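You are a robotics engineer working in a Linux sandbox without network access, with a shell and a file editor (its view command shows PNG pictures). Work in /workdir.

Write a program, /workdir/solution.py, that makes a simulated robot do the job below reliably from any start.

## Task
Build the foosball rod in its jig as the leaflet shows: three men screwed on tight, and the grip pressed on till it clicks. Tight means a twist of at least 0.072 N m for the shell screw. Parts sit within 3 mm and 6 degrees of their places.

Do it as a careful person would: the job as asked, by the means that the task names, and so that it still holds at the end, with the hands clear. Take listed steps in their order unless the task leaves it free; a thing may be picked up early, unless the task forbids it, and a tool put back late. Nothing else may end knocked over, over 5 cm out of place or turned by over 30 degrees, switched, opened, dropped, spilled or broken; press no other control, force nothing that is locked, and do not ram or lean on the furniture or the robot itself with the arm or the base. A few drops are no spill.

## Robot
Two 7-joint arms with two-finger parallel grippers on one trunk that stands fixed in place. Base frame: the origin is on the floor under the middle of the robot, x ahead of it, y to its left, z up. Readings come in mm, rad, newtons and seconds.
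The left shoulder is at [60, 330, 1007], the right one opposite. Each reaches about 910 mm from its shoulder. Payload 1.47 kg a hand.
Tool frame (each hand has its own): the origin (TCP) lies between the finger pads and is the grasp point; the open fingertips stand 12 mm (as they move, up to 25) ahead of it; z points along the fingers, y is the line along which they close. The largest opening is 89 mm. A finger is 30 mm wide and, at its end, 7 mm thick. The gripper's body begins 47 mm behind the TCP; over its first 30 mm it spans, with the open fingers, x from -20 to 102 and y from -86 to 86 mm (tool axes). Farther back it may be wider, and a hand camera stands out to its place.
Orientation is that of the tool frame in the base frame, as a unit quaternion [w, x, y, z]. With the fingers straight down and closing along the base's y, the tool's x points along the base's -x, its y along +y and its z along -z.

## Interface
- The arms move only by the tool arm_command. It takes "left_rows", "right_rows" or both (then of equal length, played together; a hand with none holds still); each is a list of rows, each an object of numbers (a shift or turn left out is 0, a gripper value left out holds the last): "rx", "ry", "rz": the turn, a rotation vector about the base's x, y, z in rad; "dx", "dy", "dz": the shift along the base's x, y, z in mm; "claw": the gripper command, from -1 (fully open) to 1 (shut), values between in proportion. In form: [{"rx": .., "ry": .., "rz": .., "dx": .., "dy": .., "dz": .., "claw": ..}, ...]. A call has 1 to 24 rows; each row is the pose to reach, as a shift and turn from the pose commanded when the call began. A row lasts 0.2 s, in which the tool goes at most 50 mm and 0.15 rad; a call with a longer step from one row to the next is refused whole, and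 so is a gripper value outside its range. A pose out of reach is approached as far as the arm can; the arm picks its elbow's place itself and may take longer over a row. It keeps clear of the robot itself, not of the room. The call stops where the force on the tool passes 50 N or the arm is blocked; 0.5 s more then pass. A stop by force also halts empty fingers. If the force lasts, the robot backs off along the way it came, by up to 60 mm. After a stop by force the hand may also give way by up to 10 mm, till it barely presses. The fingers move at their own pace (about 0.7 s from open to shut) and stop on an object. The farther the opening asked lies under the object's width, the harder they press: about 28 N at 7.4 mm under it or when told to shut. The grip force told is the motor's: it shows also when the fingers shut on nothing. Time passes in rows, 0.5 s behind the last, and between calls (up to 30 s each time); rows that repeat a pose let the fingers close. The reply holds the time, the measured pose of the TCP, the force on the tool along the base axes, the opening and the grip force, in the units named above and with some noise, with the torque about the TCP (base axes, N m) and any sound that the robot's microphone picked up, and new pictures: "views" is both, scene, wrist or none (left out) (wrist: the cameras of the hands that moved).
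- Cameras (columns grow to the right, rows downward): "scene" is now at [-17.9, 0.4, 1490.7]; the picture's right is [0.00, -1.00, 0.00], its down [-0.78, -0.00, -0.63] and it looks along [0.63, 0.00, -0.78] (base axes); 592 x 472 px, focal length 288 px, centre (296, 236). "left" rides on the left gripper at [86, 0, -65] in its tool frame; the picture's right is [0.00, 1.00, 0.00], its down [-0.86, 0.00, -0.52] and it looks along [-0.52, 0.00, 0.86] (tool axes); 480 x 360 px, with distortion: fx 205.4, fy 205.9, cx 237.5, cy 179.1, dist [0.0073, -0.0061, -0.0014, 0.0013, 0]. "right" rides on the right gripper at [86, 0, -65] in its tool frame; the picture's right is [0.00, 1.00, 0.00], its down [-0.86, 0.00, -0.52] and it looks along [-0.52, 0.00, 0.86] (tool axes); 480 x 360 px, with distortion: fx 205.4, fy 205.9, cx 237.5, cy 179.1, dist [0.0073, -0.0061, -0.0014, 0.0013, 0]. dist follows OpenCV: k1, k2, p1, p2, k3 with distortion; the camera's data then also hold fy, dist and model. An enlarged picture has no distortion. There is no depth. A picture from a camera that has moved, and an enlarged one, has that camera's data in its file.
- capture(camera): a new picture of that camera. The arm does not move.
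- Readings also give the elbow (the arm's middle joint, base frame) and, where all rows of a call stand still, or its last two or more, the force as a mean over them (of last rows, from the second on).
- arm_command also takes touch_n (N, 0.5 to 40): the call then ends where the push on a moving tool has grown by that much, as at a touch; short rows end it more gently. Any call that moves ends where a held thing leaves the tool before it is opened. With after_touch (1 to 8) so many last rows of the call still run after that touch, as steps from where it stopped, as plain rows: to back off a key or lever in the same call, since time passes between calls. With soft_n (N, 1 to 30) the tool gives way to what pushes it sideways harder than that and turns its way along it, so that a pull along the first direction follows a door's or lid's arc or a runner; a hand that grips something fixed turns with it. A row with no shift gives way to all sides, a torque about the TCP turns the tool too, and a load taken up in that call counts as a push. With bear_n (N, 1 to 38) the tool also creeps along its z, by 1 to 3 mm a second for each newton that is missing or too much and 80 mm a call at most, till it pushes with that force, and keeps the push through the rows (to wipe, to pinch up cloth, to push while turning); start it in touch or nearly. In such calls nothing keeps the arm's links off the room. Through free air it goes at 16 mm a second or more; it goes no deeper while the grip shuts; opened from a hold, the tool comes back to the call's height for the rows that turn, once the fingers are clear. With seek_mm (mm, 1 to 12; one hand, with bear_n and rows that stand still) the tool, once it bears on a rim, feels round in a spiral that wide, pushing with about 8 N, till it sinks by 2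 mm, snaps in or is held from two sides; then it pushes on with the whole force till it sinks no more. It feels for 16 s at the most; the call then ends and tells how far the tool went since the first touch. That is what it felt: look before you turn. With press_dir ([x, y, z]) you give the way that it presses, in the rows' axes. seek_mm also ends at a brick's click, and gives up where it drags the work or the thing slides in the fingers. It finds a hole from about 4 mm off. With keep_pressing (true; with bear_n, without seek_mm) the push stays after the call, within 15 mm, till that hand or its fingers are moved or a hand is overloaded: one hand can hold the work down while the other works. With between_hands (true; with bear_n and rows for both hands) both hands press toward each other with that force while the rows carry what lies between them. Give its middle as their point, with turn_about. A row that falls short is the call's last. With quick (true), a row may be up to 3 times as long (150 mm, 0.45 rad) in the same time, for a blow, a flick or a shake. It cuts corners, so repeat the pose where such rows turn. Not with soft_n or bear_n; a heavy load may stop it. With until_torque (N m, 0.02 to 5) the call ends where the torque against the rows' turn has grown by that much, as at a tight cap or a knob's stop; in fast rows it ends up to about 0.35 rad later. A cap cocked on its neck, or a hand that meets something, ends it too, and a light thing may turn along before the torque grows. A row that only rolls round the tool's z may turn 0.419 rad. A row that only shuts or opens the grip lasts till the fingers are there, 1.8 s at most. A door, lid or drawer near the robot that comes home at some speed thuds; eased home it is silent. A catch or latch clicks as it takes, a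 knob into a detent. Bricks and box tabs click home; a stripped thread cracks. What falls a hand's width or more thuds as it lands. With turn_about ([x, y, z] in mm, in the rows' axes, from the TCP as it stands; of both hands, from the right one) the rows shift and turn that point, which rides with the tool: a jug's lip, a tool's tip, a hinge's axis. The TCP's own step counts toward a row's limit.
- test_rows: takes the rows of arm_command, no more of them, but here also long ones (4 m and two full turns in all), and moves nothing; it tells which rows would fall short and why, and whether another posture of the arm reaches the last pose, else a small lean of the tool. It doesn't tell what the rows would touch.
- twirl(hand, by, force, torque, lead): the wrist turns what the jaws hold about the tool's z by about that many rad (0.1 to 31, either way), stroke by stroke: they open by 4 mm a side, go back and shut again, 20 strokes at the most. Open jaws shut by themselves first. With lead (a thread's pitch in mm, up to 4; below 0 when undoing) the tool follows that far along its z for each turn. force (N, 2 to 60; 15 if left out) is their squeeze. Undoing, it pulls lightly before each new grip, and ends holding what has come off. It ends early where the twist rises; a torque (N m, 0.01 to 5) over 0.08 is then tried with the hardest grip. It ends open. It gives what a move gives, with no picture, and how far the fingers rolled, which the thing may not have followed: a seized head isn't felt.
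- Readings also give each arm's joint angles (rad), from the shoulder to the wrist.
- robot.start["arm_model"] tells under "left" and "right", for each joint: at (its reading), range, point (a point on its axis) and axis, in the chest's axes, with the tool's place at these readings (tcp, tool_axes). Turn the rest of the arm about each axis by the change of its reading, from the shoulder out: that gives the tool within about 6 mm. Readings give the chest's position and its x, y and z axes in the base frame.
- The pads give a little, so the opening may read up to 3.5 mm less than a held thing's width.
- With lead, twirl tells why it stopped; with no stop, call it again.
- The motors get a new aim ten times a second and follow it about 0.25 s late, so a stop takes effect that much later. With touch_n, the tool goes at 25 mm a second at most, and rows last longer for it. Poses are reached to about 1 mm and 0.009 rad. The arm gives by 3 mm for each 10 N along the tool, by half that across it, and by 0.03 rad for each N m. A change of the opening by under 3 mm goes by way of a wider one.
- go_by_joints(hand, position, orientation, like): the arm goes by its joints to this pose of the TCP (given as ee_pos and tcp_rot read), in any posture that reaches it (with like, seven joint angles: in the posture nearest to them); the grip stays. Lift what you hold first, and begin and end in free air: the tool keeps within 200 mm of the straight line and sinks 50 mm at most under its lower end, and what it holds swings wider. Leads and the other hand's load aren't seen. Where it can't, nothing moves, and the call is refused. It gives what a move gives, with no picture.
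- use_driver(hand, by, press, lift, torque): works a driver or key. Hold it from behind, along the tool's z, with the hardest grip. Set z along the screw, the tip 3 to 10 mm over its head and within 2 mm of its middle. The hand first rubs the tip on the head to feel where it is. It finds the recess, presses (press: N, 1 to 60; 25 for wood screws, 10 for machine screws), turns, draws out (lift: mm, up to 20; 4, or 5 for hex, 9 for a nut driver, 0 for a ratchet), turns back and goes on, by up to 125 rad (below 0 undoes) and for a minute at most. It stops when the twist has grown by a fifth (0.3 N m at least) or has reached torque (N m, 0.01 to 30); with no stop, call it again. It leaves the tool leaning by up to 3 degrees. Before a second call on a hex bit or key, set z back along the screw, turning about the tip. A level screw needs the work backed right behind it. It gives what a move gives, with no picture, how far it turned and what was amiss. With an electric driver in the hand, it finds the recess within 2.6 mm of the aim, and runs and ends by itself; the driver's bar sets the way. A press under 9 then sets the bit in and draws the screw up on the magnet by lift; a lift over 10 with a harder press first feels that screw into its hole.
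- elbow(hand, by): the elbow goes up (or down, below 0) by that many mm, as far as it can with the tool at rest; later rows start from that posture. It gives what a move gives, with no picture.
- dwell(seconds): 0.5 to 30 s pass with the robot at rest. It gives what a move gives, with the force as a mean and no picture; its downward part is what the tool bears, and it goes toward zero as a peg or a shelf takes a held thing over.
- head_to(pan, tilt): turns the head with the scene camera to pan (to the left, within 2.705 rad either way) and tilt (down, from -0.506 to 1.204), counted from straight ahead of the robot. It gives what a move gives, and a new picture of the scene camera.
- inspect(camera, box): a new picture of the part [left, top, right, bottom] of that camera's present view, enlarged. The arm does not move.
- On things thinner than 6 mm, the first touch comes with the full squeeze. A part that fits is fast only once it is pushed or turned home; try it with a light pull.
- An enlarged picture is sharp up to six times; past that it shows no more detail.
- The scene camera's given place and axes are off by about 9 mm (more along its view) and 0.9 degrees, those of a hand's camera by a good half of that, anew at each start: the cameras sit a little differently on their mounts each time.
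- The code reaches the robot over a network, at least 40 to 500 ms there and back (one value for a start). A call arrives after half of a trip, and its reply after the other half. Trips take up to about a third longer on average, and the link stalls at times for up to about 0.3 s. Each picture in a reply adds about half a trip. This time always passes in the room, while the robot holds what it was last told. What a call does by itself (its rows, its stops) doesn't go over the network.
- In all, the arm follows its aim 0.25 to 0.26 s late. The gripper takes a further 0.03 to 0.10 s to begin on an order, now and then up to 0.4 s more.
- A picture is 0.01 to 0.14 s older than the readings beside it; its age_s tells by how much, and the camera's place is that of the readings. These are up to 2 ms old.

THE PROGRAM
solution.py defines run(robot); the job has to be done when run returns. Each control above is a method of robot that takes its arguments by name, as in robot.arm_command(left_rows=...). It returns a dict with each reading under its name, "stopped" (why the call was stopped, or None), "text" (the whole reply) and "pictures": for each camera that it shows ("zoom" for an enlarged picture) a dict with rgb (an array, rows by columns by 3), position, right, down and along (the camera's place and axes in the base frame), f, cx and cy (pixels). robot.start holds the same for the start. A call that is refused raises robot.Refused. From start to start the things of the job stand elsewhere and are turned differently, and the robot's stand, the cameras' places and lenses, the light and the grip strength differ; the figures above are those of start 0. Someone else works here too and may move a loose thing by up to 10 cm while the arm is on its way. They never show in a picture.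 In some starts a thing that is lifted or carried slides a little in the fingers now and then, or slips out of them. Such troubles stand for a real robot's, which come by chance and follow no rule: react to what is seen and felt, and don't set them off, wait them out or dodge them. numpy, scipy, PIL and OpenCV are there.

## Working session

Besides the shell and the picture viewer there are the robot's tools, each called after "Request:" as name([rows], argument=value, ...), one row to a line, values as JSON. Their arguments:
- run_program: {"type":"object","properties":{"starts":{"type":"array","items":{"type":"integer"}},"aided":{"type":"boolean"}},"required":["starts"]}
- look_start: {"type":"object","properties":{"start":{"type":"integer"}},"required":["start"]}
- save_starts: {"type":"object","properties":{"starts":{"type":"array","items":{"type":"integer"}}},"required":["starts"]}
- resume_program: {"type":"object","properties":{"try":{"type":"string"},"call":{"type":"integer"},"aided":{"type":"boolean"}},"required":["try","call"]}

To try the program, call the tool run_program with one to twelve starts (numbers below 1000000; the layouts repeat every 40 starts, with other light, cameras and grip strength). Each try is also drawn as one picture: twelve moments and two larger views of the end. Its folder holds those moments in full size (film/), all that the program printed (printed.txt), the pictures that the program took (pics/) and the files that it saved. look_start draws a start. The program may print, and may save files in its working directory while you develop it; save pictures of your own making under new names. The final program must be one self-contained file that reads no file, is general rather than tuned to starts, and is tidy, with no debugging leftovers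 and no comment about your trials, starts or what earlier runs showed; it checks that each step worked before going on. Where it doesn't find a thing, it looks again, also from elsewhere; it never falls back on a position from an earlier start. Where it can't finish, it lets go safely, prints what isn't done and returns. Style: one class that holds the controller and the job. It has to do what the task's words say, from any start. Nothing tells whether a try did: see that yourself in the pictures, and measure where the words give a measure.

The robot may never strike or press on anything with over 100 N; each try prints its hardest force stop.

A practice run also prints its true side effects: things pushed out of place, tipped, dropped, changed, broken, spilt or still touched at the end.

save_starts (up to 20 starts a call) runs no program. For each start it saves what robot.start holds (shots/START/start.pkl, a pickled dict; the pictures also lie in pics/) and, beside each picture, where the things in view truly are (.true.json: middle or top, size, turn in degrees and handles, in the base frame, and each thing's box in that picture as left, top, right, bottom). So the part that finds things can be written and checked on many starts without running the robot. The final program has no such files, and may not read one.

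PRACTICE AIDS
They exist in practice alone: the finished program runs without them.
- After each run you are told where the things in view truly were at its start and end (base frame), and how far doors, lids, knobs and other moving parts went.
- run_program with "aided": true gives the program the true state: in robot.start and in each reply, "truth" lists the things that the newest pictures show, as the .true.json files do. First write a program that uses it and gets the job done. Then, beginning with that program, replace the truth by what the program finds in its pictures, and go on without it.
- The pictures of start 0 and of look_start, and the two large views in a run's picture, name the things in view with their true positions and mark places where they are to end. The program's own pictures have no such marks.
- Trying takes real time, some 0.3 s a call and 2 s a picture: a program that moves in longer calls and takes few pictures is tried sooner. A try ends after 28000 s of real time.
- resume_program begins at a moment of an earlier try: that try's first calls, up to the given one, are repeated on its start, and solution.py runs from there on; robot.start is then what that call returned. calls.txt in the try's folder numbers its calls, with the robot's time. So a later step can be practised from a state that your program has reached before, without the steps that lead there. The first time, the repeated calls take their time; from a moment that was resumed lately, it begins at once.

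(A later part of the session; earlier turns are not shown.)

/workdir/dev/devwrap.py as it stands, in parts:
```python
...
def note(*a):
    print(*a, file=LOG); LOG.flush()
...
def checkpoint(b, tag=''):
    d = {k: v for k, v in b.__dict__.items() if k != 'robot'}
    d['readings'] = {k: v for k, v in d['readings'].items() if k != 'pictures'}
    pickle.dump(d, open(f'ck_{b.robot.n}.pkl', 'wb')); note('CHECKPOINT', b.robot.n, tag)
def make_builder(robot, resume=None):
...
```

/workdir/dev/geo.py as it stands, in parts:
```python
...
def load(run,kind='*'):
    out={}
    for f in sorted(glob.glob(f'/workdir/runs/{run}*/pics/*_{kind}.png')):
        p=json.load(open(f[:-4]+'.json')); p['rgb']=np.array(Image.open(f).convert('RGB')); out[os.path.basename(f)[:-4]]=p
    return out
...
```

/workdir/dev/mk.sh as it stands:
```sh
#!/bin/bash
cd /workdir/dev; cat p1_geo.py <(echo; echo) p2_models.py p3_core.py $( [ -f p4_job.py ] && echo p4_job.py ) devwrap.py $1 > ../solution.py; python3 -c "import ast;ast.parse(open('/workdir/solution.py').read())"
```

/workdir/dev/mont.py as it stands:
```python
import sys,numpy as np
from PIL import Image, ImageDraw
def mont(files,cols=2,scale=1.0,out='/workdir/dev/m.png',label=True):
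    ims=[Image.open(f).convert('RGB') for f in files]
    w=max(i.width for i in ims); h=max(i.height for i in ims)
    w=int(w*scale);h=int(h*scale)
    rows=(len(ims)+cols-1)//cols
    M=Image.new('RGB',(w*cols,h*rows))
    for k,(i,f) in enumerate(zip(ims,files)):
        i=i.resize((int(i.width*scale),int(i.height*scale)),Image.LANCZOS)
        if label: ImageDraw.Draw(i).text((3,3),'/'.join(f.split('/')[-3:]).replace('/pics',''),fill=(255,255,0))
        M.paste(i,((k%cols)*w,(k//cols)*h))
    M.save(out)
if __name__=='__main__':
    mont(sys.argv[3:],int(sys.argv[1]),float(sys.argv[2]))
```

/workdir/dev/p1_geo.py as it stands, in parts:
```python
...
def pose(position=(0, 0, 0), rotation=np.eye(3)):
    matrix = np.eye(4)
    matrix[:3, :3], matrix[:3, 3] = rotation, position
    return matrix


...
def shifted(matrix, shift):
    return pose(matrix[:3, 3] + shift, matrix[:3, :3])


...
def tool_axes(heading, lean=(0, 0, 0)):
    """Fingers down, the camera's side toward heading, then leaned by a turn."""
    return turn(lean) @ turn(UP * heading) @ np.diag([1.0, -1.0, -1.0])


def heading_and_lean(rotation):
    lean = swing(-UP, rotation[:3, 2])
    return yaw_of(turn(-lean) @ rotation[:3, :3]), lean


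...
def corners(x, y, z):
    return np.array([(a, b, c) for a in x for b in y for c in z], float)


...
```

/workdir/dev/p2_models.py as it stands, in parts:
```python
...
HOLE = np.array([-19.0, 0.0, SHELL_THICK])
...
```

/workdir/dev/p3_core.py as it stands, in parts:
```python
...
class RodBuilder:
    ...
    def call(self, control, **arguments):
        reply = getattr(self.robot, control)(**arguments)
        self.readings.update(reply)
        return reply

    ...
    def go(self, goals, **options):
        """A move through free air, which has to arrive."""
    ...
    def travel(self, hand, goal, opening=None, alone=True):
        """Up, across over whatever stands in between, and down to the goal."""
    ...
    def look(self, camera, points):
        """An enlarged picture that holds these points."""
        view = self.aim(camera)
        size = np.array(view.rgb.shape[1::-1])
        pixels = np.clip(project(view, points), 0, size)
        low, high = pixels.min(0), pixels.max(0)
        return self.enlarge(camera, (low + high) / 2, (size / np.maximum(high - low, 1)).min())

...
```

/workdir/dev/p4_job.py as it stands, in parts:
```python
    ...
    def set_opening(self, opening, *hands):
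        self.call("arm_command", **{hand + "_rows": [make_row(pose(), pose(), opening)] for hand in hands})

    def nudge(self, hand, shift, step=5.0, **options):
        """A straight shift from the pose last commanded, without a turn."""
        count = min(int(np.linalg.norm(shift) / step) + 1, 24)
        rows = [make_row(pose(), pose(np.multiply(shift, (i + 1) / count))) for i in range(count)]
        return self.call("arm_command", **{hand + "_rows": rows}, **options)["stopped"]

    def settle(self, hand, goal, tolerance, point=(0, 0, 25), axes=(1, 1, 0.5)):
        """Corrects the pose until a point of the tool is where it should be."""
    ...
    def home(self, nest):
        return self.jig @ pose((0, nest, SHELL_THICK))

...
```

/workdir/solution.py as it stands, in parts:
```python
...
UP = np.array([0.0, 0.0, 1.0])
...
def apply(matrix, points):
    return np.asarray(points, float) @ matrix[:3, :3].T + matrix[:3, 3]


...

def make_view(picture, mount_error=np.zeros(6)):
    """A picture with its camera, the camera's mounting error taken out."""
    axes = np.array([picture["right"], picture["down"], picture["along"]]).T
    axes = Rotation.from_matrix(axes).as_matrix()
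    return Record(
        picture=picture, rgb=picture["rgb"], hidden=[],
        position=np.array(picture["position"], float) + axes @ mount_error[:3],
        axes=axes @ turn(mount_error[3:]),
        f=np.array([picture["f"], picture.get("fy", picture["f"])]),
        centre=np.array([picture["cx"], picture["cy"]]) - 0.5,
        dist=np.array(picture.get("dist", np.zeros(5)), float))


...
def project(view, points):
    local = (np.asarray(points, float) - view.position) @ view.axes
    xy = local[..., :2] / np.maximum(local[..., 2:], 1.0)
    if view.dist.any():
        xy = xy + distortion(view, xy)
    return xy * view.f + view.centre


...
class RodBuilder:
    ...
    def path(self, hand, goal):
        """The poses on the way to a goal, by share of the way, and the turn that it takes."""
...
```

View /workdir/dev/m.png

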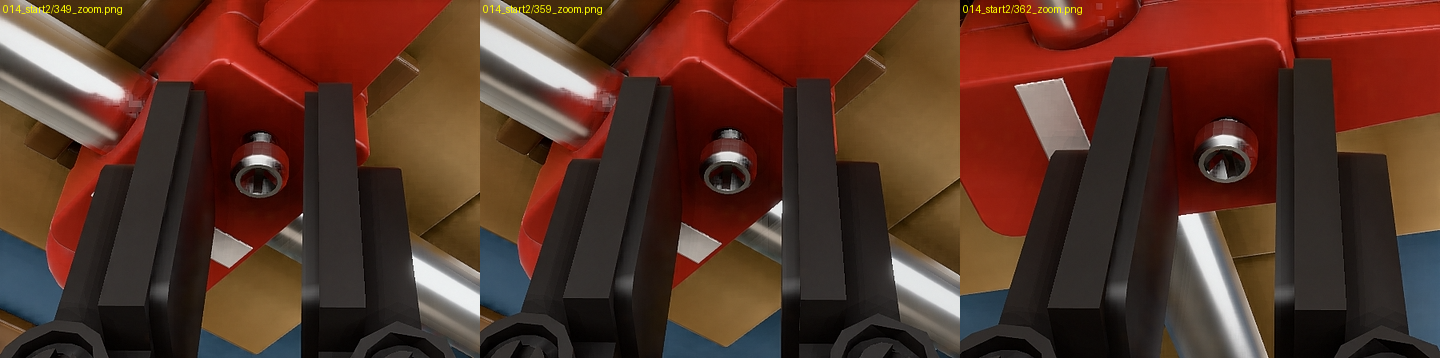

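```bash
cd /workdir; ls runs/013_start2/pics | tail -20; cat runs/013_start2/log.txt | sed -n 1,40p | cut -c1-220; python3 - <<'EOF'
import json,glob
t=json.load(open(glob.glob('/workdir/shots/2/pics/*scene.true.json')[0])) if glob.glob('/workdir/shots/2/pics/*scene.true.json') else None
print(glob.glob('/workdir/shots/2/*'), glob.glob('/workdir/shots/2/pics/*'))
print(json.dumps(t)[:3000])
EOF
```

```text
318_zoom.json
318_zoom.png
328_zoom.json
328_zoom.png
342_zoom.json
342_zoom.png
345_zoom.json
345_zoom.png
348_zoom.json
348_zoom.png
2.9426722526550293 [(np.float64(0.7350950569056072), 'left'), (np.float64(0.34522362653238214), 'right'), (np.float64(0.04788094256301455), 'right')]
   #274 t362   lx2 [642.0, 60.7, 869.7] F[-0.3, -0.1, -1.1] T[0.0, 0.02, -0.02] w0.0 g22.2  
   #275 t364 go_by_joints {'hand': 'left', 'position': [300.0, 560.0, 1060.0], 'orientation': [0.0, 0.7071067811865477, 0.7071067811865475, 0.0], 'like': [-0.7641247773733871, 0.19263909813241434, 0.0, 2.2145547025536376
   #276 t366 go_by_joints {'hand': 'right', 'position': [451.8333535751887, -45.890714383327094, 860.0023350757539], 'orientation': [-3.76834558099932e-22, 0.9659258262890682, 0.25881904510252074, -8.041626189189388e-22]
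   #277 t368   rx3 [453.0, -46.6, 833.8] F[-0.5, 0.0, -0.5] T[-0.02, 0.01, 0.0] w22.1 g0.1  
   #278 t0 inspect {'camera': 'right', 'box': [184.0, 152.0, 264.0, 212.0]}   
FIT screw share 0.82 moved [-0.04  0.66 -0.62] [-0.    0.03  0.03] in jig [-190.47   84.61  -18.04]
   #279 t369   rx2 [452.5, -45.2, 800.6] F[0.3, 0.2, 0.5] T[0.05, -0.01, -0.02] w22.1 g0.0  
   #280 t370  {'touch_n': 4} rx4 [451.8, -45.4, 785.0] F[-1.2, 0.5, 0.4] T[-0.05, 0.0, 0.01] w22.1 g0.1  
   #281 t371   rx2 [453.1, -45.3, 784.0] F[0.6, 0.0, -0.3] T[0.02, 0.02, 0.03] w22.1 g0.0  
   #282 t372   rx2 [451.9, -45.5, 783.0] F[-0.8, -0.4, -0.1] T[0.01, -0.02, 0.01] w22.1 g0.1  
   #283 t373   rx1 [451.9, -45.5, 783.1] F[0.4, 0.4, 0.2] T[-0.04, 0.01, 0.0] w8.9 g27.8  
   #284 t374   rx3 [452.4, -45.2, 808.2] F[-0.4, 0.2, -0.4] T[-0.01, 0.01, -0.01] w8.9 g28.1  
   #285 t375   rx1 [451.7, -45.6, 836.4] F[-0.6, -0.1, 0.0] T[0.02, -0.02, 0.02] w8.9 g27.4  
   #286 t377   rx7 [622.3, 58.1, 840.7] F[0.6, -0.2, -0.4] T[0.0, 0.0, -0.01] w8.9 g27.2 q[0.57, 0.89, 0.06, 1.09, -0.05, 1.16, 0.1]  
   #287 t378   rx2 [624.0, 60.6, 834.2] F[-0.2, 0.4, 0.0] T[0.04, 0.01, 0.0] w8.9 g27.8  
   #288 t0 inspect {'camera': 'right', 'box': [181.0, 193.0, 261.0, 254.0]}   
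FIT screw share 0.73 moved [-0.16  0.22 -0.  ] [ 0.    2.29 12.61] in jig [-18.51 190.95  32.9 ]
   #289 t380   rx1 [623.0, 58.9, 828.6] F[-0.3, 0.1, 0.4] T[0.01, 0.02, 0.01] w8.9 g28.0  
   #290 t380   rx2 [623.5, 59.9, 827.3] F[-0.8, 0.3, 0.7] T[0.04, 0.01, 0.02] w8.9 g27.9  
   #291 t382   rx2 [623.6, 59.9, 827.5] F[0.5, 0.5, 1.2] T[-0.02, -0.03, -0.02] w8.9 g27.3  
   #292 t382   rx2 [622.7, 60.0, 827.5] F[0.0, -0.3, 0.2] T[-0.01, -0.04, 0.01] w8.9 g27.9  
   #293 t384   rx2 [623.7, 59.1, 827.4] F[-1.2, -0.7, -0.9] T[0.0, 0.01, 0.01] w8.9 g27.8  
   #294 t384   rx2 [623.5, 60.1, 827.4] F[-0.5, 0.0, 0.4] T[-0.01, 0.0, -0.02] w8.9 g27.6  
   #295 t386   rx2 [623.0, 58.8, 827.1] F[0.4, -0.2, -0.6] T[0.0, 0.0, -0.02] w8.9 g27.8  
   #296 t386   rx2 [622.7, 59.0, 827.4] F[0.5, -0.3, -0.6] T[0.0, 0.02, -0.02] w8.9 g27.9  
   #297 t388   rx2 [623.9, 59.2, 827.9] F[0.6, 0.8, 0.4] T[0.0, -0.01, 0.03] w8.9 g28.5  
   #298 t388   rx2 [623.9, 59.3, 828.1] F[-0.8, 0.3, 0.4] T[0.0, 0.01, -0.01] w8.9 g27.6  
   #299 t390   rx2 [623.3, 59.2, 826.9] F[-0.4, 0.0, 0.2] T[0.01, -0.02, 0.03] w8.9 g27.4  
above [-18.95 189.89  25.61]
   #300 t392  {'touch_n': 2} rx11 [622.8, 59.6, 813.0] F[-0.6, -0.4, 0.3] T[0.01, -0.07, 0.0] w8.9 g28.4 q[0.56, 0.92, 0.07, 1.11, -0.05, 1.1, 0.1] STOP:stopped in row 11 (right hand): touch; the commanded pose now lies 
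down [-19.45 190.29  11.71]
   #301 t0 inspect {'camera': 'right', 'box': [161.0, 185.0, 283.0, 277.0]}   
CHECKPOINT 301 screw in
   #302 t394   rx1 [622.6, 59.2, 813.7] F[-0.8, 0.4, 0.3] T[0.0, 0.01, -0.01] w16.8 g0.0  
   #303 t394   rx1 [623.7, 60.5, 812.4] F[0.7, -0.1, -0.1] T[-0.02, 0.0, -0.02] w16.8 g0.1  
   #304 t0 inspect {'camera': 'right', 'box': [161.0, 187.0, 282.0, 278.0]}   
CHECKPOINT 304 ready
   #305 t454 twirl {'hand': 'right', 'by': 20, 'lead': 0.8, 'torque': 0.1} rx0 [622.5, 60.0, 811.2] F[-0.5, 0.4, 0.0] T[-0.02, 0.03, 0.0] w14.7 g0.1  fingers rolled: 18.5 | strokes: 7
time: 453.8
['/workdir/shots/2/start.pkl', '/workdir/shots/2/pics'] ['/workdir/shots/2/pics/000_scene.png', '/workdir/shots/2/pics/000_left.json', '/workdir/shots/2/pics/000_left.png', '/workdir/shots/2/pics/000_scene.json', '/workdir/shots/2/pics/000_scene.true.json', '/workdir/shots/2/pics/000_right.true.json', '/workdir/shots/2/pics/000_right.png', '/workdir/shots/2/pics/000_left.true.json', '/workdir/shots/2/pics/000_right.json']
{"time_s": 0.0, "things": [{"name": "foosball man back shell", "centre": [520.0, 176.0, 749.0], "size": [32.0, 121.0, 18.0], "yaw": -88.0, "tilt": 0, "foot_top_z": [740.0, 758.0], "box": [218, 246, 228, 274]}, {"name": "foosball man front shell", "centre": [498.0, -425.0, 746.0], "size": [32.0, 121.0, 13.0], "yaw": 111.0, "tilt": 0, "foot_top_z": [740.0, 753.0], "box": [368, 238, 391, 262]}, {"name": "foosball man back shell", "centre": [525.0, 234.0, 749.0], "size": [32.0, 121.0, 18.0], "yaw": -90.0, "tilt": 0, "foot_top_z": [740.0, 758.0], "box": [202, 246, 213, 274]}, {"name": "foosball man front shell", "centre": [517.0, -523.0, 746.0], "size": [32.0, 121.0, 13.0], "yaw": 95.0, "tilt": 0, "foot_top_z": [740.0, 753.0], "box": [392, 232, 411, 257]}, {"name":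 "foosball man back shell", "centre": [520.0, 333.0, 749.0], "size": [32.0, 121.0, 18.0], "yaw": 165.0, "tilt": 0, "foot_top_z": [740.0, 758.0], "box": [162, 258, 195, 270]}, {"name": "foosball man front shell", "centre": [544.0, -645.0, 746.0], "size": [32.0, 121.0, 13.0], "yaw": -108.0, "tilt": 0, "foot_top_z": [740.0, 753.0], "box": [422, 225, 433, 248]}, {"name": "spare foosball rod", "centre": [764.0, -130.0, 760.0], "size": [23.0, 23.0, 900.0], "yaw": -180.0, "tilt": 90, "foot_top_z": [747.0, 773.0], "box": [195, 196, 394, 216]}, {"name": "shell screw", "centre": [452.0, -46.0, 753.0], "size": [9.0, 9.0, 26.0], "yaw": -68.0, "tilt": 0, "foot_top_z": [740.0, 766.0]}, {"name": "shell screw", "centre": [462.0, -14.0, 753.0], "size": [9.0, 9.0, 26.0], "yaw": 54.0, "tilt": 0, "foot_top_z": [740.0, 766.0]}, {"name": "shell screw", "centre": [727.0, -141.0, 753.0], "size": [9.0, 9.0, 26.0], "yaw": 114.0, "tilt": 0, "foot_top_z": [740.0, 766.0]}, {"name": "rod grip", "centre": [696.0, -493.0, 756.0], "size": [31.0, 31.0, 110.0], "yaw": -6.0, "tilt": 90, "foot_top_z": [740.0, 771.0], "box": [367, 204, 393, 217]}, {"name": "cross screwdriver", "centre": [482.0, -206.0, 755.0], "size": [204.0, 34.0, 31.0], "yaw": 94.0, "tilt": 0, "foot_top_z": [740.0, 771.0], "handles": [[487.0, -262.0, 755.0]], "box": [299, 248, 353, 263]}]}
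```

```bash
cd /workdir; python3 dev/mont.py 3 1 runs/013_start2/pics/342_zoom.png runs/013_start2/pics/345_zoom.png runs/013_start2/pics/348_zoom.png; cat > dev/s7.py <<'EOF'
import sys; sys.path.insert(0,'/workdir')
from solution import *
import solution, pickle, json, glob
ck=pickle.load(open('/workdir/runs/014_start2/ck_318.pkl','rb'))
jig=ck['jig']; print(jig[:3,3])
ims=[]
for f in ['013_start2/pics/342','013_start2/pics/345','013_start2/pics/348','014_start2/pics/359','014_start2/pics/362']:
    d=json.load(open(f'/workdir/runs/{f}_zoom.json')); 
    if f.endswith('342'): print(d)
    rgb=cv2.imread(f'/workdir/runs/{f}_zoom.png')[...,::-1].copy()
    p=dict(rgb=rgb,**{k:d[k] for k in d})
    v=make_view(p,ck['mount_error']['right'])
    hole=apply(jig,(-19,190,24.8))
    c=project(v,hole+UP*5)
    k=4
    big=cv2.resize(rgb,None,fx=k,fy=k,interpolation=cv2.INTER_CUBIC)
    for z in range(0,16,2):
        q=(project(v,hole+UP*z)+0.5)*k-0.5
        cv2.circle(big,tuple(np.round(q).astype(int)),3,(0,255,0),-1); cv2.putText(big,str(z),tuple(np.round(q+(8,4)).astype(int)),0,0.5,(255,255,0))
    x,y=np.round(c*k).astype(int)
    ims.append(big[y-220:y+260,x-170:x+170])
cv2.imwrite('/workdir/dev/m1.png',np.hstack(ims)[...,::-1])
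EOF
python3 dev/s7.py
```

```text
[ 642.99 -129.68  758.14]
{'position': [698.0, 102.4, 880.8], 'right': [0.499, -0.8665, -0.0077], 'down': [-0.7436, -0.4327, 0.5096], 'along': [-0.445, -0.2486, -0.8604], 'f': 801.3, 'cx': 300.7, 'cy': -23.2, 'age_s': 0.018}
```

View /workdir/dev/m1.png

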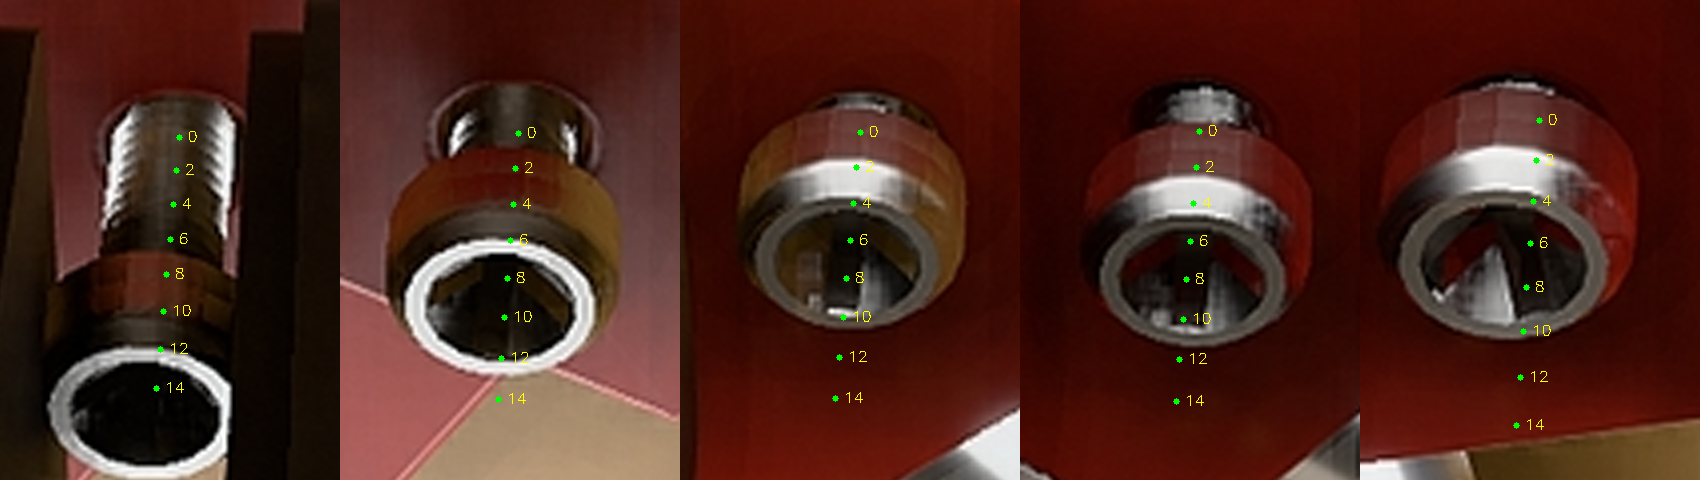

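```bash
cd /workdir/dev; cat > x4.py <<'EOF'
def tr(b,o=None):
    o=b.call('capture',camera='right')
    note([ {k:v for k,v in t.items() if k!='box'} for t in o['truth'] if 'screw' in t['name']] if isinstance(o['truth'],list) else o['truth'])
def run(robot):
    b = make_builder(robot, ('014', 318))
    try:
        hand='right'
        hole = apply(b.home(190), HOLE)
        tool=pose(hole+UP*(25.3+2.4),tool_axes(heading_and_lean(b.tool(hand))[0]))
        b.set_opening(17,hand)
        b.go({hand:shifted(tool,UP*1)}); b.settle(hand,tool,0.4,axes=(1,1,1))
        tr(b)
        checkpoint(b,'ready')
        for tq in (0.1,0.1,0.15,0.25):
            o=b.call('twirl',hand=hand,by=8,lead=0.01,torque=tq)
            b.look(hand, hole+corners((-20,20),(-20,20),(0,20)))
            tr(b)
    except Exception:
        print(traceback.format_exc())
EOF
./mk.sh x4.py
```

```text
(no output)
```

Request:
resume_program(try="014_start2", call=318, aided=true)

```text
start 2: the program ran to its end; ended at 670 s after 18 calls; force stops 0; side effects: none; picture: runs/015_start2/film.png
truly, at the start (base frame, mm): foosball man back shell middle [520.0, 176.0, 749.0], turned -88.0 degrees; foosball man front shell middle [498.0, -425.0, 746.0], turned 111.0 degrees; foosball man back shell middle [525.0, 234.0, 749.0], turned -90.0 degrees; foosball man front shell middle [517.0, -523.0, 746.0], turned 95.0 degrees; foosball man back shell middle [520.0, 333.0, 749.0], turned 165.0 degrees; foosball man front shell middle [544.0, -645.0, 746.0], turned -108.0 degrees; spare foosball rod middle [764.0, -130.0, 760.0], turned -180.0 degrees; shell screw middle [452.0, -46.0, 753.0], turned -68.0 degrees; shell screw middle [462.0, -14.0, 753.0], turned 54.0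 degrees; shell screw middle [727.0, -141.0, 753.0], turned 114.0 degrees; rod grip middle [696.0, -493.0, 756.0], turned -6.0 degrees; cross screwdriver middle [482.0, -206.0, 755.0], turned 94.0 degrees
truly, at the end (base frame, mm): foosball man back shell middle [626.0, -320.0, 767.0], turned -90.0 degrees; foosball man front shell middle [626.0, -130.0, 777.0], turned -90.0 degrees; foosball man back shell middle [626.0, -130.0, 767.0], turned -90.0 degrees; foosball man front shell middle [626.0, 61.0, 777.0], turned -91.0 degrees; foosball man back shell middle [626.0, 60.0, 767.0], turned -91.0 degrees; foosball man front shell middle [626.0, -319.0, 777.0], turned -91.0 degrees; spare foosball rod middle [643.0, -130.0, 771.0], turned -180.0 degrees; shell screw middle [624.0, 60.0, 775.0], turned -102.0 degrees; rod grip middle [696.0, -493.0, 756.0], turned -6.0 degrees; cross screwdriver middle [482.0, -206.0, 755.0], turned 94.0 degrees; leaflet middle [940.0, -46.0, 873.0], turned -80.0 degrees
```

```bash
cd /workdir; cat runs/015_start2/log.txt | cut -c1-900; cat runs/015_start2/printed.txt
```

```text
   #319 t526   rx1 [624.1, 59.8, 809.2] F[-0.2, -0.5, 0.2] T[-0.07, 0.01, 0.02] w16.8 g0.1  
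   #320 t526   rx1 [623.4, 60.5, 811.5] F[0.6, -0.8, 0.0] T[0.02, 0.04, 0.02] w16.8 g0.1  
   #321 t528   rx2 [624.7, 60.1, 810.6] F[-0.8, 0.1, -0.1] T[0.0, 0.01, -0.01] w16.8 g0.1  
   #322 t528   rx2 [623.7, 60.4, 811.1] F[0.5, 1.1, 0.0] T[-0.01, 0.01, -0.02] w16.8 g0.0  
   #323 t530   rx2 [623.7, 60.3, 811.1] F[-0.4, -0.5, -0.7] T[-0.03, -0.02, -0.05] w16.8 g0.0  
   #324 t0 capture {'camera': 'right'}   
[{'name': 'shell screw', 'centre': [624.0, 60.0, 777.0], 'size': [9.0, 9.0, 26.0], 'yaw': 99.0, 'tilt': 0, 'foot_top_z': [764.0, 790.0]}, {'name': 'shell screw', 'centre': [462.0, -14.0, 753.0], 'size': [9.0, 9.0, 26.0], 'yaw': 54.0, 'tilt': 0, 'foot_top_z': [740.0, 766.0]}, {'name': 'cross screwdriver', 'centre': [482.0, -206.0, 755.0], 'size': [204.0, 34.0, 31.0], 'yaw': 94.0, 'tilt': 0, 'foot_top_z': [740.0, 771.0], 'handles': [[487.0, -262.0, 755.0]]}]
CHECKPOINT 324 ready
   #325 t564 twirl {'hand': 'right', 'by': 8, 'lead': 0.01, 'torque': 0.1} rx0 [623.4, 59.6, 810.2] F[-0.2, 0.3, 0.4] T[0.01, -0.02, 0.0] w14.7 g0.1  fingers rolled: 7.994 | strokes: 4
   #326 t0 inspect {'camera': 'right', 'box': [157.0, 192.0, 274.0, 279.0]}   
   #327 t0 capture {'camera': 'right'}   
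[{'name': 'shell screw', 'centre': [624.0, 60.0, 776.0], 'size': [9.0, 9.0, 26.0], 'yaw': 1.0, 'tilt': 0, 'foot_top_z': [763.0, 789.0]}, {'name': 'shell screw', 'centre': [462.0, -14.0, 753.0], 'size': [9.0, 9.0, 26.0], 'yaw': 54.0, 'tilt': 0, 'foot_top_z': [740.0, 766.0]}, {'name': 'cross screwdriver', 'centre': [482.0, -206.0, 755.0], 'size': [204.0, 34.0, 31.0], 'yaw': 94.0, 'tilt': 0, 'foot_top_z': [740.0, 771.0], 'handles': [[487.0, -262.0, 755.0]]}]
   #328 t602 twirl {'hand': 'right', 'by': 8, 'lead': 0.01, 'torque': 0.1} rx0 [624.0, 60.1, 809.4] F[0.6, 0.7, -0.1] T[0.03, 0.03, 0.0] w14.7 g0.0  fingers rolled: 7.994 | strokes: 5
   #329 t0 inspect {'camera': 'right', 'box': [157.0, 191.0, 279.0, 282.0]}   
   #330 t0 capture {'camera': 'right'}   
[{'name': 'shell screw', 'centre': [624.0, 60.0, 775.0], 'size': [9.0, 9.0, 26.0], 'yaw': -89.0, 'tilt': 0, 'foot_top_z': [762.0, 788.0]}, {'name': 'cross screwdriver', 'centre': [482.0, -206.0, 755.0], 'size': [204.0, 34.0, 31.0], 'yaw': 94.0, 'tilt': 0, 'foot_top_z': [740.0, 771.0], 'handles': [[487.0, -262.0, 755.0]]}]
   #331 t641 twirl {'hand': 'right', 'by': 8, 'lead': 0.01, 'torque': 0.15} rx0 [623.6, 60.2, 809.4] F[0.1, 0.4, 0.8] T[0.0, -0.04, 0.01] w14.7 g0.0  fingers rolled: 7.994 | strokes: 4
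   #332 t0 inspect {'camera': 'right', 'box': [156.0, 189.0, 281.0, 283.0]}   
   #333 t0 capture {'camera': 'right'}   
[{'name': 'shell screw', 'centre': [624.0, 60.0, 775.0], 'size': [9.0, 9.0, 26.0], 'yaw': -99.0, 'tilt': 0, 'foot_top_z': [762.0, 788.0]}, {'name': 'shell screw', 'centre': [462.0, -14.0, 753.0], 'size': [9.0, 9.0, 26.0], 'yaw': 54.0, 'tilt': 0, 'foot_top_z': [740.0, 766.0]}, {'name': 'cross screwdriver', 'centre': [482.0, -206.0, 755.0], 'size': [204.0, 34.0, 31.0], 'yaw': 94.0, 'tilt': 0, 'foot_top_z': [740.0, 771.0], 'handles': [[487.0, -262.0, 755.0]]}]
   #334 t669 twirl {'hand': 'right', 'by': 8, 'lead': 0.01, 'torque': 0.25} rx0 [624.8, 59.5, 809.5] F[0.5, -0.4, -1.0] T[-0.03, -0.02, 0.01] w14.7 g0.0  fingers rolled: 7.994 | strokes: 4
   #335 t0 inspect {'camera': 'right', 'box': [159.0, 189.0, 284.0, 283.0]}   
   #336 t0 capture {'camera': 'right'}   
[{'name': 'shell screw', 'centre': [624.0, 60.0, 775.0], 'size': [9.0, 9.0, 26.0], 'yaw': -102.0, 'tilt': 0, 'foot_top_z': [762.0, 788.0]}, {'name': 'cross screwdriver', 'centre': [482.0, -206.0, 755.0], 'size': [204.0, 34.0, 31.0], 'yaw': 94.0, 'tilt': 0, 'foot_top_z': [740.0, 771.0], 'handles': [[487.0, -262.0, 755.0]]}]
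```

```bash
cd /workdir/dev; cat > x4.py <<'EOF'
def tr(b,o=None):
    o=b.call('capture',camera='right')
    note([ (t['centre'],t['yaw']) for t in o['truth'] if 'shell' in t['name'] and abs(t['centre'][1]-60)<5])
def tq(b,hand,n=10):
    v=[b.robot.r.dwell(seconds=0.5)[hand+'_ft_torque'][2] for i in range(n)]; b.robot.n+=n
    note('torque', np.round(v,2).tolist(), np.mean(v))
def run(robot):
    b = make_builder(robot, ('014', 318)); b.robot.n=336
    try:
        hand='right'
        hole = apply(b.home(190), HOLE)
        tool=pose(hole+UP*(25.3+1.8),tool_axes(heading_and_lean(b.tool(hand))[0]+2.5))
        b.set_opening(17,hand)
        b.go({hand:shifted(tool,UP*1)}); b.settle(hand,tool,0.4,axes=(1,1,1))
        tr(b); tq(b,hand)
        b.set_opening(0,hand)
        tq(b,hand)
        for t in (0.06,0.08,0.1,0.12,0.15):
            b.call('arm_command',right_rows=[dict(rz=-0.04*(i+1)) for i in range(10)],until_torque=t)
            tq(b,hand); tr(b)
            b.set_opening(15,hand); b.set_opening(0,hand)
        b.set_opening(15,hand)
        for t in (0.1,0.15):
            o=b.call('twirl',hand=hand,by=3,lead=0.01,torque=t,force=60)
            tr(b)
    except Exception:
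        print(traceback.format_exc())
EOF
./mk.sh x4.py
```

```text
(no output)
```

Request:
resume_program(try="015_start2", call=336, aided=true)

```text
start 2: the program ran to its end; ended at 819 s after 107 calls; force stops 0; side effects: none; picture: runs/016_start2/film.png
truly, at the start (base frame, mm): foosball man back shell middle [520.0, 176.0, 749.0], turned -88.0 degrees; foosball man front shell middle [498.0, -425.0, 746.0], turned 111.0 degrees; foosball man back shell middle [525.0, 234.0, 749.0], turned -90.0 degrees; foosball man front shell middle [517.0, -523.0, 746.0], turned 95.0 degrees; foosball man back shell middle [520.0, 333.0, 749.0], turned 165.0 degrees; foosball man front shell middle [544.0, -645.0, 746.0], turned -108.0 degrees; spare foosball rod middle [764.0, -130.0, 760.0], turned -180.0 degrees; shell screw middle [452.0, -46.0, 753.0], turned -68.0 degrees; shell screw middle [462.0, -14.0, 753.0], turned 54.0 degrees; shell screw middle [727.0, -141.0, 753.0], turned 114.0 degrees; rod grip middle [696.0, -493.0, 756.0], turned -6.0 degrees; cross screwdriver middle [482.0, -206.0, 755.0], turned 94.0 degrees
truly, at the end (base frame, mm): foosball man back shell middle [626.0, -320.0, 767.0], turned -90.0 degrees; foosball man front shell middle [626.0, -130.0, 777.0], turned -90.0 degrees; foosball man back shell middle [626.0, -130.0, 767.0], turned -90.0 degrees; foosball man front shell middle [626.0, 61.0, 777.0], turned -90.0 degrees; foosball man back shell middle [626.0, 60.0, 767.0], turned -90.0 degrees; foosball man front shell middle [626.0, -319.0, 777.0], turned -91.0 degrees; spare foosball rod middle [643.0, -130.0, 771.0], turned -180.0 degrees; shell screw middle [462.0, -14.0, 753.0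], turned 54.0 degrees; cross screwdriver middle [482.0, -206.0, 755.0], turned 94.0 degrees; leaflet middle [940.0, -46.0, 873.0], turned -80.0 degrees
```

```bash
cd /workdir; cat runs/016_start2/log.txt | grep -v capture | cut -c1-400; cat runs/016_start2/printed.txt
```

```text
   #337 t671   rx1 [624.9, 59.6, 809.6] F[-0.2, -0.5, 0.1] T[-0.07, 0.01, 0.02] w16.8 g0.1  
   #338 t675   rx20 [623.2, 60.2, 810.1] F[0.5, -0.8, 0.1] T[0.02, 0.03, 0.02] w16.8 g0.1 q[0.56, 0.94, 0.08, 1.08, -0.07, 1.12, 0.51]  
   #339 t676   rx2 [623.5, 60.2, 810.5] F[0.0, 0.2, -0.4] T[-0.03, 0.01, 0.0] w16.8 g0.0  
   #340 t677   rx2 [623.5, 60.1, 810.5] F[-0.1, 0.3, -0.2] T[-0.01, -0.02, 0.01] w16.8 g0.0  
   #341 t678   rx2 [624.5, 60.2, 810.4] F[-0.6, 0.3, 0.0] T[-0.04, -0.02, -0.01] w16.8 g0.0  
   #342 t680   rx2 [623.5, 60.0, 810.6] F[-0.2, 0.2, 0.9] T[0.03, -0.05, 0.01] w16.8 g0.1  
   #343 t680   rx2 [623.6, 60.0, 810.6] F[-0.4, -0.2, 0.3] T[0.02, 0.03, -0.02] w16.8 g0.1  
   #344 t682   rx2 [624.7, 60.3, 809.2] F[0.1, 0.3, 0.6] T[0.02, -0.04, -0.01] w16.8 g0.1  
   #345 t682   rx2 [623.4, 61.2, 809.5] F[0.6, 0.7, -0.2] T[-0.01, -0.01, -0.01] w16.8 g0.1  
   #346 t684   rx2 [624.4, 60.2, 810.3] F[-0.4, -0.1, 0.4] T[-0.02, 0.01, -0.04] w16.8 g0.1  
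[([626.0, 61.0, 777.0], -91.0), ([626.0, 60.0, 767.0], -91.0), ([624.0, 60.0, 775.0], -102.0)]
torque [-0.03, -0.02, -0.03, -0.01, 0.0, 0.03, 0.03, 0.01, 0.02, -0.01] -0.000999999999999999
   #358 t696   rx1 [624.4, 60.2, 810.3] F[0.5, 0.6, 0.4] T[0.02, 0.01, 0.04] w8.8 g27.7  
torque [0.01, 0.03, 0.03, 0.01, -0.03, 0.05, -0.02, 0.0, 0.0, 0.03] 0.011
   #369 t708  {'until_torque': 0.06} rx10 [625.5, 60.7, 814.2] F[0.4, 0.3, 2.3] T[0.0, 0.0, -0.02] w0.0 g22.3 q[0.56, 0.94, 0.08, 1.07, -0.07, 1.12, 0.52] STOP:stopped in row 2 (right hand): the torque grew by the amount asked; the commanded pose is now the measured one 
torque [0.01, 0.03, 0.02, 0.03, 0.02, 0.05, 0.03, 0.0, 0.04, 0.01] 0.024
[([626.0, 61.0, 777.0], -91.0), ([626.0, 60.0, 767.0], -91.0)]
   #381 t720   rx1 [624.5, 60.1, 810.3] F[0.3, -0.9, -0.2] T[0.01, -0.01, -0.05] w14.6 g0.0  
   #382 t721   rx1 [624.6, 60.4, 810.5] F[0.0, -0.2, -0.3] T[-0.01, -0.01, 0.01] w8.8 g27.7  
   #383 t724  {'until_torque': 0.08} rx10 [624.3, 60.7, 812.2] F[-1.2, -0.4, 3.4] T[-0.03, 0.02, 0.02] w0.1 g21.6 q[0.6, 0.94, 0.01, 1.08, -0.0, 1.12, 0.89]  
torque [0.03, 0.03, 0.01, 0.01, -0.02, 0.01, 0.01, 0.02, -0.01, 0.03] 0.012
[([626.0, 61.0, 777.0], -91.0), ([626.0, 60.0, 767.0], -91.0)]
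   #395 t736   rx1 [624.2, 59.8, 809.6] F[-0.1, 0.3, 0.6] T[0.0, 0.0, 0.01] w14.4 g0.1  
   #396 t737   rx1 [624.8, 60.5, 812.3] F[0.9, -1.2, 2.7] T[0.01, -0.02, -0.03] w0.0 g22.2  
   #397 t740  {'until_torque': 0.1} rx10 [624.3, 60.4, 812.3] F[0.8, 0.9, 2.3] T[0.03, -0.02, 0.01] w0.0 g21.5 q[0.64, 0.94, -0.06, 1.08, 0.06, 1.12, 1.26]  
torque [0.0, 0.02, 0.02, 0.01, 0.02, 0.01, 0.02, -0.01, 0.01, 0.01] 0.011
[([626.0, 60.0, 777.0], -89.0), ([626.0, 60.0, 767.0], -90.0)]
   #409 t752   rx1 [624.7, 59.7, 810.9] F[0.8, -0.1, -0.6] T[-0.02, 0.02, -0.01] w14.7 g0.1  
   #410 t753   rx1 [625.1, 60.3, 812.2] F[0.4, -0.3, 3.6] T[-0.02, -0.01, -0.01] w0.0 g21.4  
   #411 t755  {'until_torque': 0.12} rx10 [624.9, 60.8, 812.2] F[-0.6, -1.1, 3.7] T[-0.03, 0.0, 0.01] w0.0 g21.9 q[0.68, 0.95, -0.14, 1.08, 0.12, 1.13, 1.64]  
torque [-0.02, 0.01, 0.03, -0.01, -0.01, 0.01, -0.01, 0.01, 0.0, -0.01] -3.4694469519536144e-19
[([626.0, 61.0, 777.0], -89.0), ([626.0, 60.0, 767.0], -90.0)]
   #423 t768   rx1 [624.0, 60.4, 809.4] F[-0.2, -0.2, -0.1] T[-0.03, 0.0, -0.03] w14.8 g0.0  
   #424 t768   rx1 [624.2, 59.9, 809.8] F[0.5, -0.9, 0.5] T[0.02, 0.0, -0.02] w8.8 g28.0  
   #425 t772  {'until_torque': 0.15} rx10 [624.3, 60.1, 809.8] F[-1.2, -2.3, -0.1] T[-0.06, -0.04, 0.04] w8.8 g27.7 q[0.72, 0.96, -0.21, 1.07, 0.18, 1.13, 2.0]  
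torque [0.03, 0.07, 0.07, 0.06, 0.02, 0.04, 0.04, 0.04, 0.03, 0.05] 0.045
[([626.0, 61.0, 777.0], -91.0), ([626.0, 60.0, 767.0], -91.0), ([624.0, 60.0, 775.0], -103.0)]
   #437 t784   rx1 [625.0, 60.9, 810.3] F[-0.3, 0.4, 0.1] T[0.01, -0.01, 0.03] w14.9 g0.0  
   #438 t785   rx1 [624.5, 60.9, 810.0] F[-2.0, 0.1, 0.3] T[0.0, 0.05, -0.01] w8.7 g27.7  
   #439 t786   rx1 [625.0, 60.8, 810.5] F[-0.6, -0.3, 0.3] T[0.01, -0.02, 0.01] w14.6 g0.0  
   #440 t816 twirl {'hand': 'right', 'by': 3, 'lead': 0.01, 'torque': 0.1, 'force': 60} rx0 [624.5, 60.2, 812.3] F[-0.1, 0.1, -0.4] T[0.01, 0.0, 0.0] w14.6 g0.1 STOP:the twist at the wrist rose to the torque asked for fingers rolled: 2.182 | strokes: 3
[([626.0, 61.0, 777.0], -90.0), ([626.0, 60.0, 767.0], -90.0), ([624.0, 60.0, 775.0], -102.0)]
   #442 t819 twirl {'hand': 'right', 'by': 3, 'lead': 0.01, 'torque': 0.15, 'force': 60} rx0 [624.5, 60.2, 812.3] F[0.2, 0.1, 0.1] T[-0.04, -0.03, 0.0] w0.1 g22.7 STOP:the grip shut on nothing fingers rolled: 0.0 | strokes: 0
[([626.0, 61.0, 777.0], -90.0), ([626.0, 60.0, 767.0], -90.0)]
```

```bash
cd /workdir/dev; cat > x4.py <<'EOF'
def run(robot):
    b = make_builder(robot, ('014', 318)); b.robot.n=336
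    try:
        hand='right'
        b.nudge(hand,UP*60,step=20)
        for head,p,z in ((np.pi/2*0,(484,-206),900),(0,(480,-140),830),(0,(487,-255),860),(np.pi/2,(478,-90),800)):
            b.travel(hand,pose((*p,z),tool_axes(head)),60)
            o=b.call('capture',camera='right')
            note([t for t in o['truth'] if 'driver' in t['name']])
            b.look(hand, corners((465,505),(-320,-100),(740,772)) if z==900 else corners((460,495),(-130,-95),(740,760)) if z<850 else corners((465,505),(-320,-190),(740,772)))
    except Exception:
        print(traceback.format_exc())
EOF
./mk.sh x4.py; cd ..; python3 - <<'EOF'
import json,glob,numpy as np
for i in range(30):
    f=glob.glob(f'/workdir/shots/{i}/pics/000_*.true.json')
    T={}
    for g in f:
        for t in json.load(open(g))['things']: T.setdefault(t['name'],t)
    r=T.get('spare foosball rod'); d=T.get('cross screwdriver')
    print(i, r and (r['centre'][0]-121,r['centre'][1]), d and (d['centre'],d['yaw'],d['size'],d['handles']))
EOF
```

```text
0 (693.0, -130.0) ([547.0, -252.0, 755.0], 92.0, [204.0, 34.0, 31.0], [[549.0, -309.0, 755.0]])
1 (693.0, -130.0) ([550.0, -284.0, 755.0], 83.0, [204.0, 34.0, 31.0], [[543.0, -340.0, 755.0]])
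2 (643.0, -130.0) ([482.0, -206.0, 755.0], 94.0, [204.0, 34.0, 31.0], [[487.0, -262.0, 755.0]])
3 (543.0, 70.0) ([395.0, -46.0, 755.0], 86.0, [204.0, 34.0, 31.0], [[391.0, -103.0, 755.0]])
4 (593.0, -30.0) ([436.0, -81.0, 755.0], 79.0, [204.0, 34.0, 31.0], [[425.0, -136.0, 755.0]])
5 (593.0, 20.0) ([419.0, -63.0, 755.0], 86.0, [204.0, 34.0, 31.0], [[416.0, -119.0, 755.0]])
6 (643.0, -30.0) ([512.0, -173.0, 755.0], 88.0, [204.0, 34.0, 31.0], [[510.0, -230.0, 755.0]])
7 (693.0, 20.0) ([523.0, -122.0, 755.0], 91.0, [204.0, 34.0, 31.0], [[524.0, -179.0, 755.0]])
8 (643.0, -80.0) ([490.0, -221.0, 755.0], 86.0, [204.0, 34.0, 31.0], [[487.0, -277.0, 755.0]])
9 (593.0, -80.0) ([434.0, -132.0, 755.0], 92.0, [204.0, 34.0, 31.0], [[436.0, -189.0, 755.0]])
10 (643.0, -80.0) ([496.0, -160.0, 755.0], 88.0, [204.0, 34.0, 31.0], [[494.0, -216.0, 755.0]])
11 (693.0, 20.0) ([538.0, -62.0, 755.0], 85.0, [204.0, 34.0, 31.0], [[533.0, -118.0, 755.0]])
12 (593.0, -30.0) ([438.0, -163.0, 755.0], 79.0, [204.0, 34.0, 31.0], [[427.0, -218.0, 755.0]])
13 (543.0, -30.0) ([377.0, -147.0, 755.0], 90.0, [204.0, 34.0, 31.0], [[377.0, -203.0, 755.0]])
14 (693.0, 20.0) ([556.0, -68.0, 755.0], 90.0, [204.0, 34.0, 31.0], [[555.0, -125.0, 755.0]])
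15 (693.0, -80.0) ([558.0, -172.0, 755.0], 86.0, [204.0, 34.0, 31.0], [[554.0, -228.0, 755.0]])
16 (593.0, -80.0) ([421.0, -231.0, 755.0], 87.0, [204.0, 34.0, 31.0], [[417.0, -287.0, 755.0]])
17 (593.0, 20.0) ([445.0, -28.0, 755.0], 99.0, [204.0, 34.0, 31.0], [[453.0, -84.0, 755.0]])
18 (693.0, 20.0) ([526.0, -130.0, 755.0], 86.0, [204.0, 34.0, 31.0], [[522.0, -187.0, 755.0]])
19 (693.0, 20.0) ([517.0, -87.0, 755.0], 89.0, [204.0, 34.0, 31.0], [[516.0, -144.0, 755.0]])
20 (593.0, -30.0) ([441.0, -97.0, 755.0], 87.0, [204.0, 34.0, 31.0], [[438.0, -153.0, 755.0]])
21 (643.0, -130.0) ([511.0, -217.0, 755.0], 89.0, [204.0, 34.0, 31.0], [[510.0, -273.0, 755.0]])
22 (543.0, -130.0) ([396.0, -213.0, 755.0], 97.0, [204.0, 34.0, 31.0], [[403.0, -269.0, 755.0]])
23 (643.0, -80.0) ([480.0, -221.0, 755.0], 91.0, [204.0, 34.0, 31.0], [[481.0, -278.0, 755.0]])
24 (643.0, -30.0) ([490.0, -119.0, 755.0], 98.0, [204.0, 34.0, 31.0], [[498.0, -175.0, 755.0]])
25 (593.0, 70.0) ([446.0, -31.0, 755.0], 88.0, [204.0, 34.0, 31.0], [[444.0, -87.0, 755.0]])
26 (543.0, -130.0) ([390.0, -204.0, 755.0], 99.0, [204.0, 34.0, 31.0], [[399.0, -260.0, 755.0]])
27 (693.0, -80.0) ([534.0, -208.0, 755.0], 81.0, [204.0, 34.0, 31.0], [[525.0, -263.0, 755.0]])
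28 (543.0, 20.0) ([362.0, -91.0, 755.0], 89.0, [204.0, 34.0, 31.0], [[361.0, -147.0, 755.0]])
29 (643.0, 70.0) ([510.0, -17.0, 755.0], 92.0, [204.0, 34.0, 31.0], [[511.0, -74.0, 755.0]])
```

Request:
resume_program(try="015_start2", call=336, aided=true)

```text
start 2: the program ran to its end; ended at 687 s after 19 calls; force stops 0; side effects: none; picture: runs/017_start2/film.png
truly, at the start (base frame, mm): foosball man back shell middle [520.0, 176.0, 749.0], turned -88.0 degrees; foosball man front shell middle [498.0, -425.0, 746.0], turned 111.0 degrees; foosball man back shell middle [525.0, 234.0, 749.0], turned -90.0 degrees; foosball man front shell middle [517.0, -523.0, 746.0], turned 95.0 degrees; foosball man back shell middle [520.0, 333.0, 749.0], turned 165.0 degrees; foosball man front shell middle [544.0, -645.0, 746.0], turned -108.0 degrees; spare foosball rod middle [764.0, -130.0, 760.0], turned -180.0 degrees; shell screw middle [452.0, -46.0, 753.0], turned -68.0 degrees; shell screw middle [462.0, -14.0, 753.0], turned 54.0 degrees; shell screw middle [727.0, -141.0, 753.0], turned 114.0 degrees; rod grip middle [696.0, -493.0, 756.0], turned -6.0 degrees; cross screwdriver middle [482.0, -206.0, 755.0], turned 94.0 degrees
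truly, at the end (base frame, mm): foosball man back shell middle [626.0, -320.0, 767.0], turned -90.0 degrees; foosball man front shell middle [626.0, -130.0, 777.0], turned -90.0 degrees; foosball man back shell middle [626.0, -130.0, 767.0], turned -90.0 degrees; foosball man front shell middle [626.0, 61.0, 777.0], turned -91.0 degrees; foosball man back shell middle [626.0, 60.0, 767.0], turned -91.0 degrees; foosball man front shell middle [626.0, -319.0, 777.0], turned -91.0 degrees; spare foosball rod middle [643.0, -130.0, 771.0], turned -180.0 degrees; shell screw middle [462.0, -14.0, 753.0], turned 54.0 degrees; cross screwdriver middle [482.0, -206.0, 755.0], turned 94.0 degrees
```

```bash
cd /workdir; cat runs/017_start2/printed.txt; ls runs/017_start2/pics;  python3 dev/mont.py 2 1.5 $(ls runs/017_start2/pics/*zoom.png | tail -4)
```

```text
388_right.json
388_right.png
393_right.json
393_right.png
394_zoom.json
394_zoom.png
396_right.json
396_right.png
397_zoom.json
397_zoom.png
401_right.json
401_right.png
402_zoom.json
402_zoom.png
406_right.json
406_right.png
407_zoom.json
407_zoom.png
```

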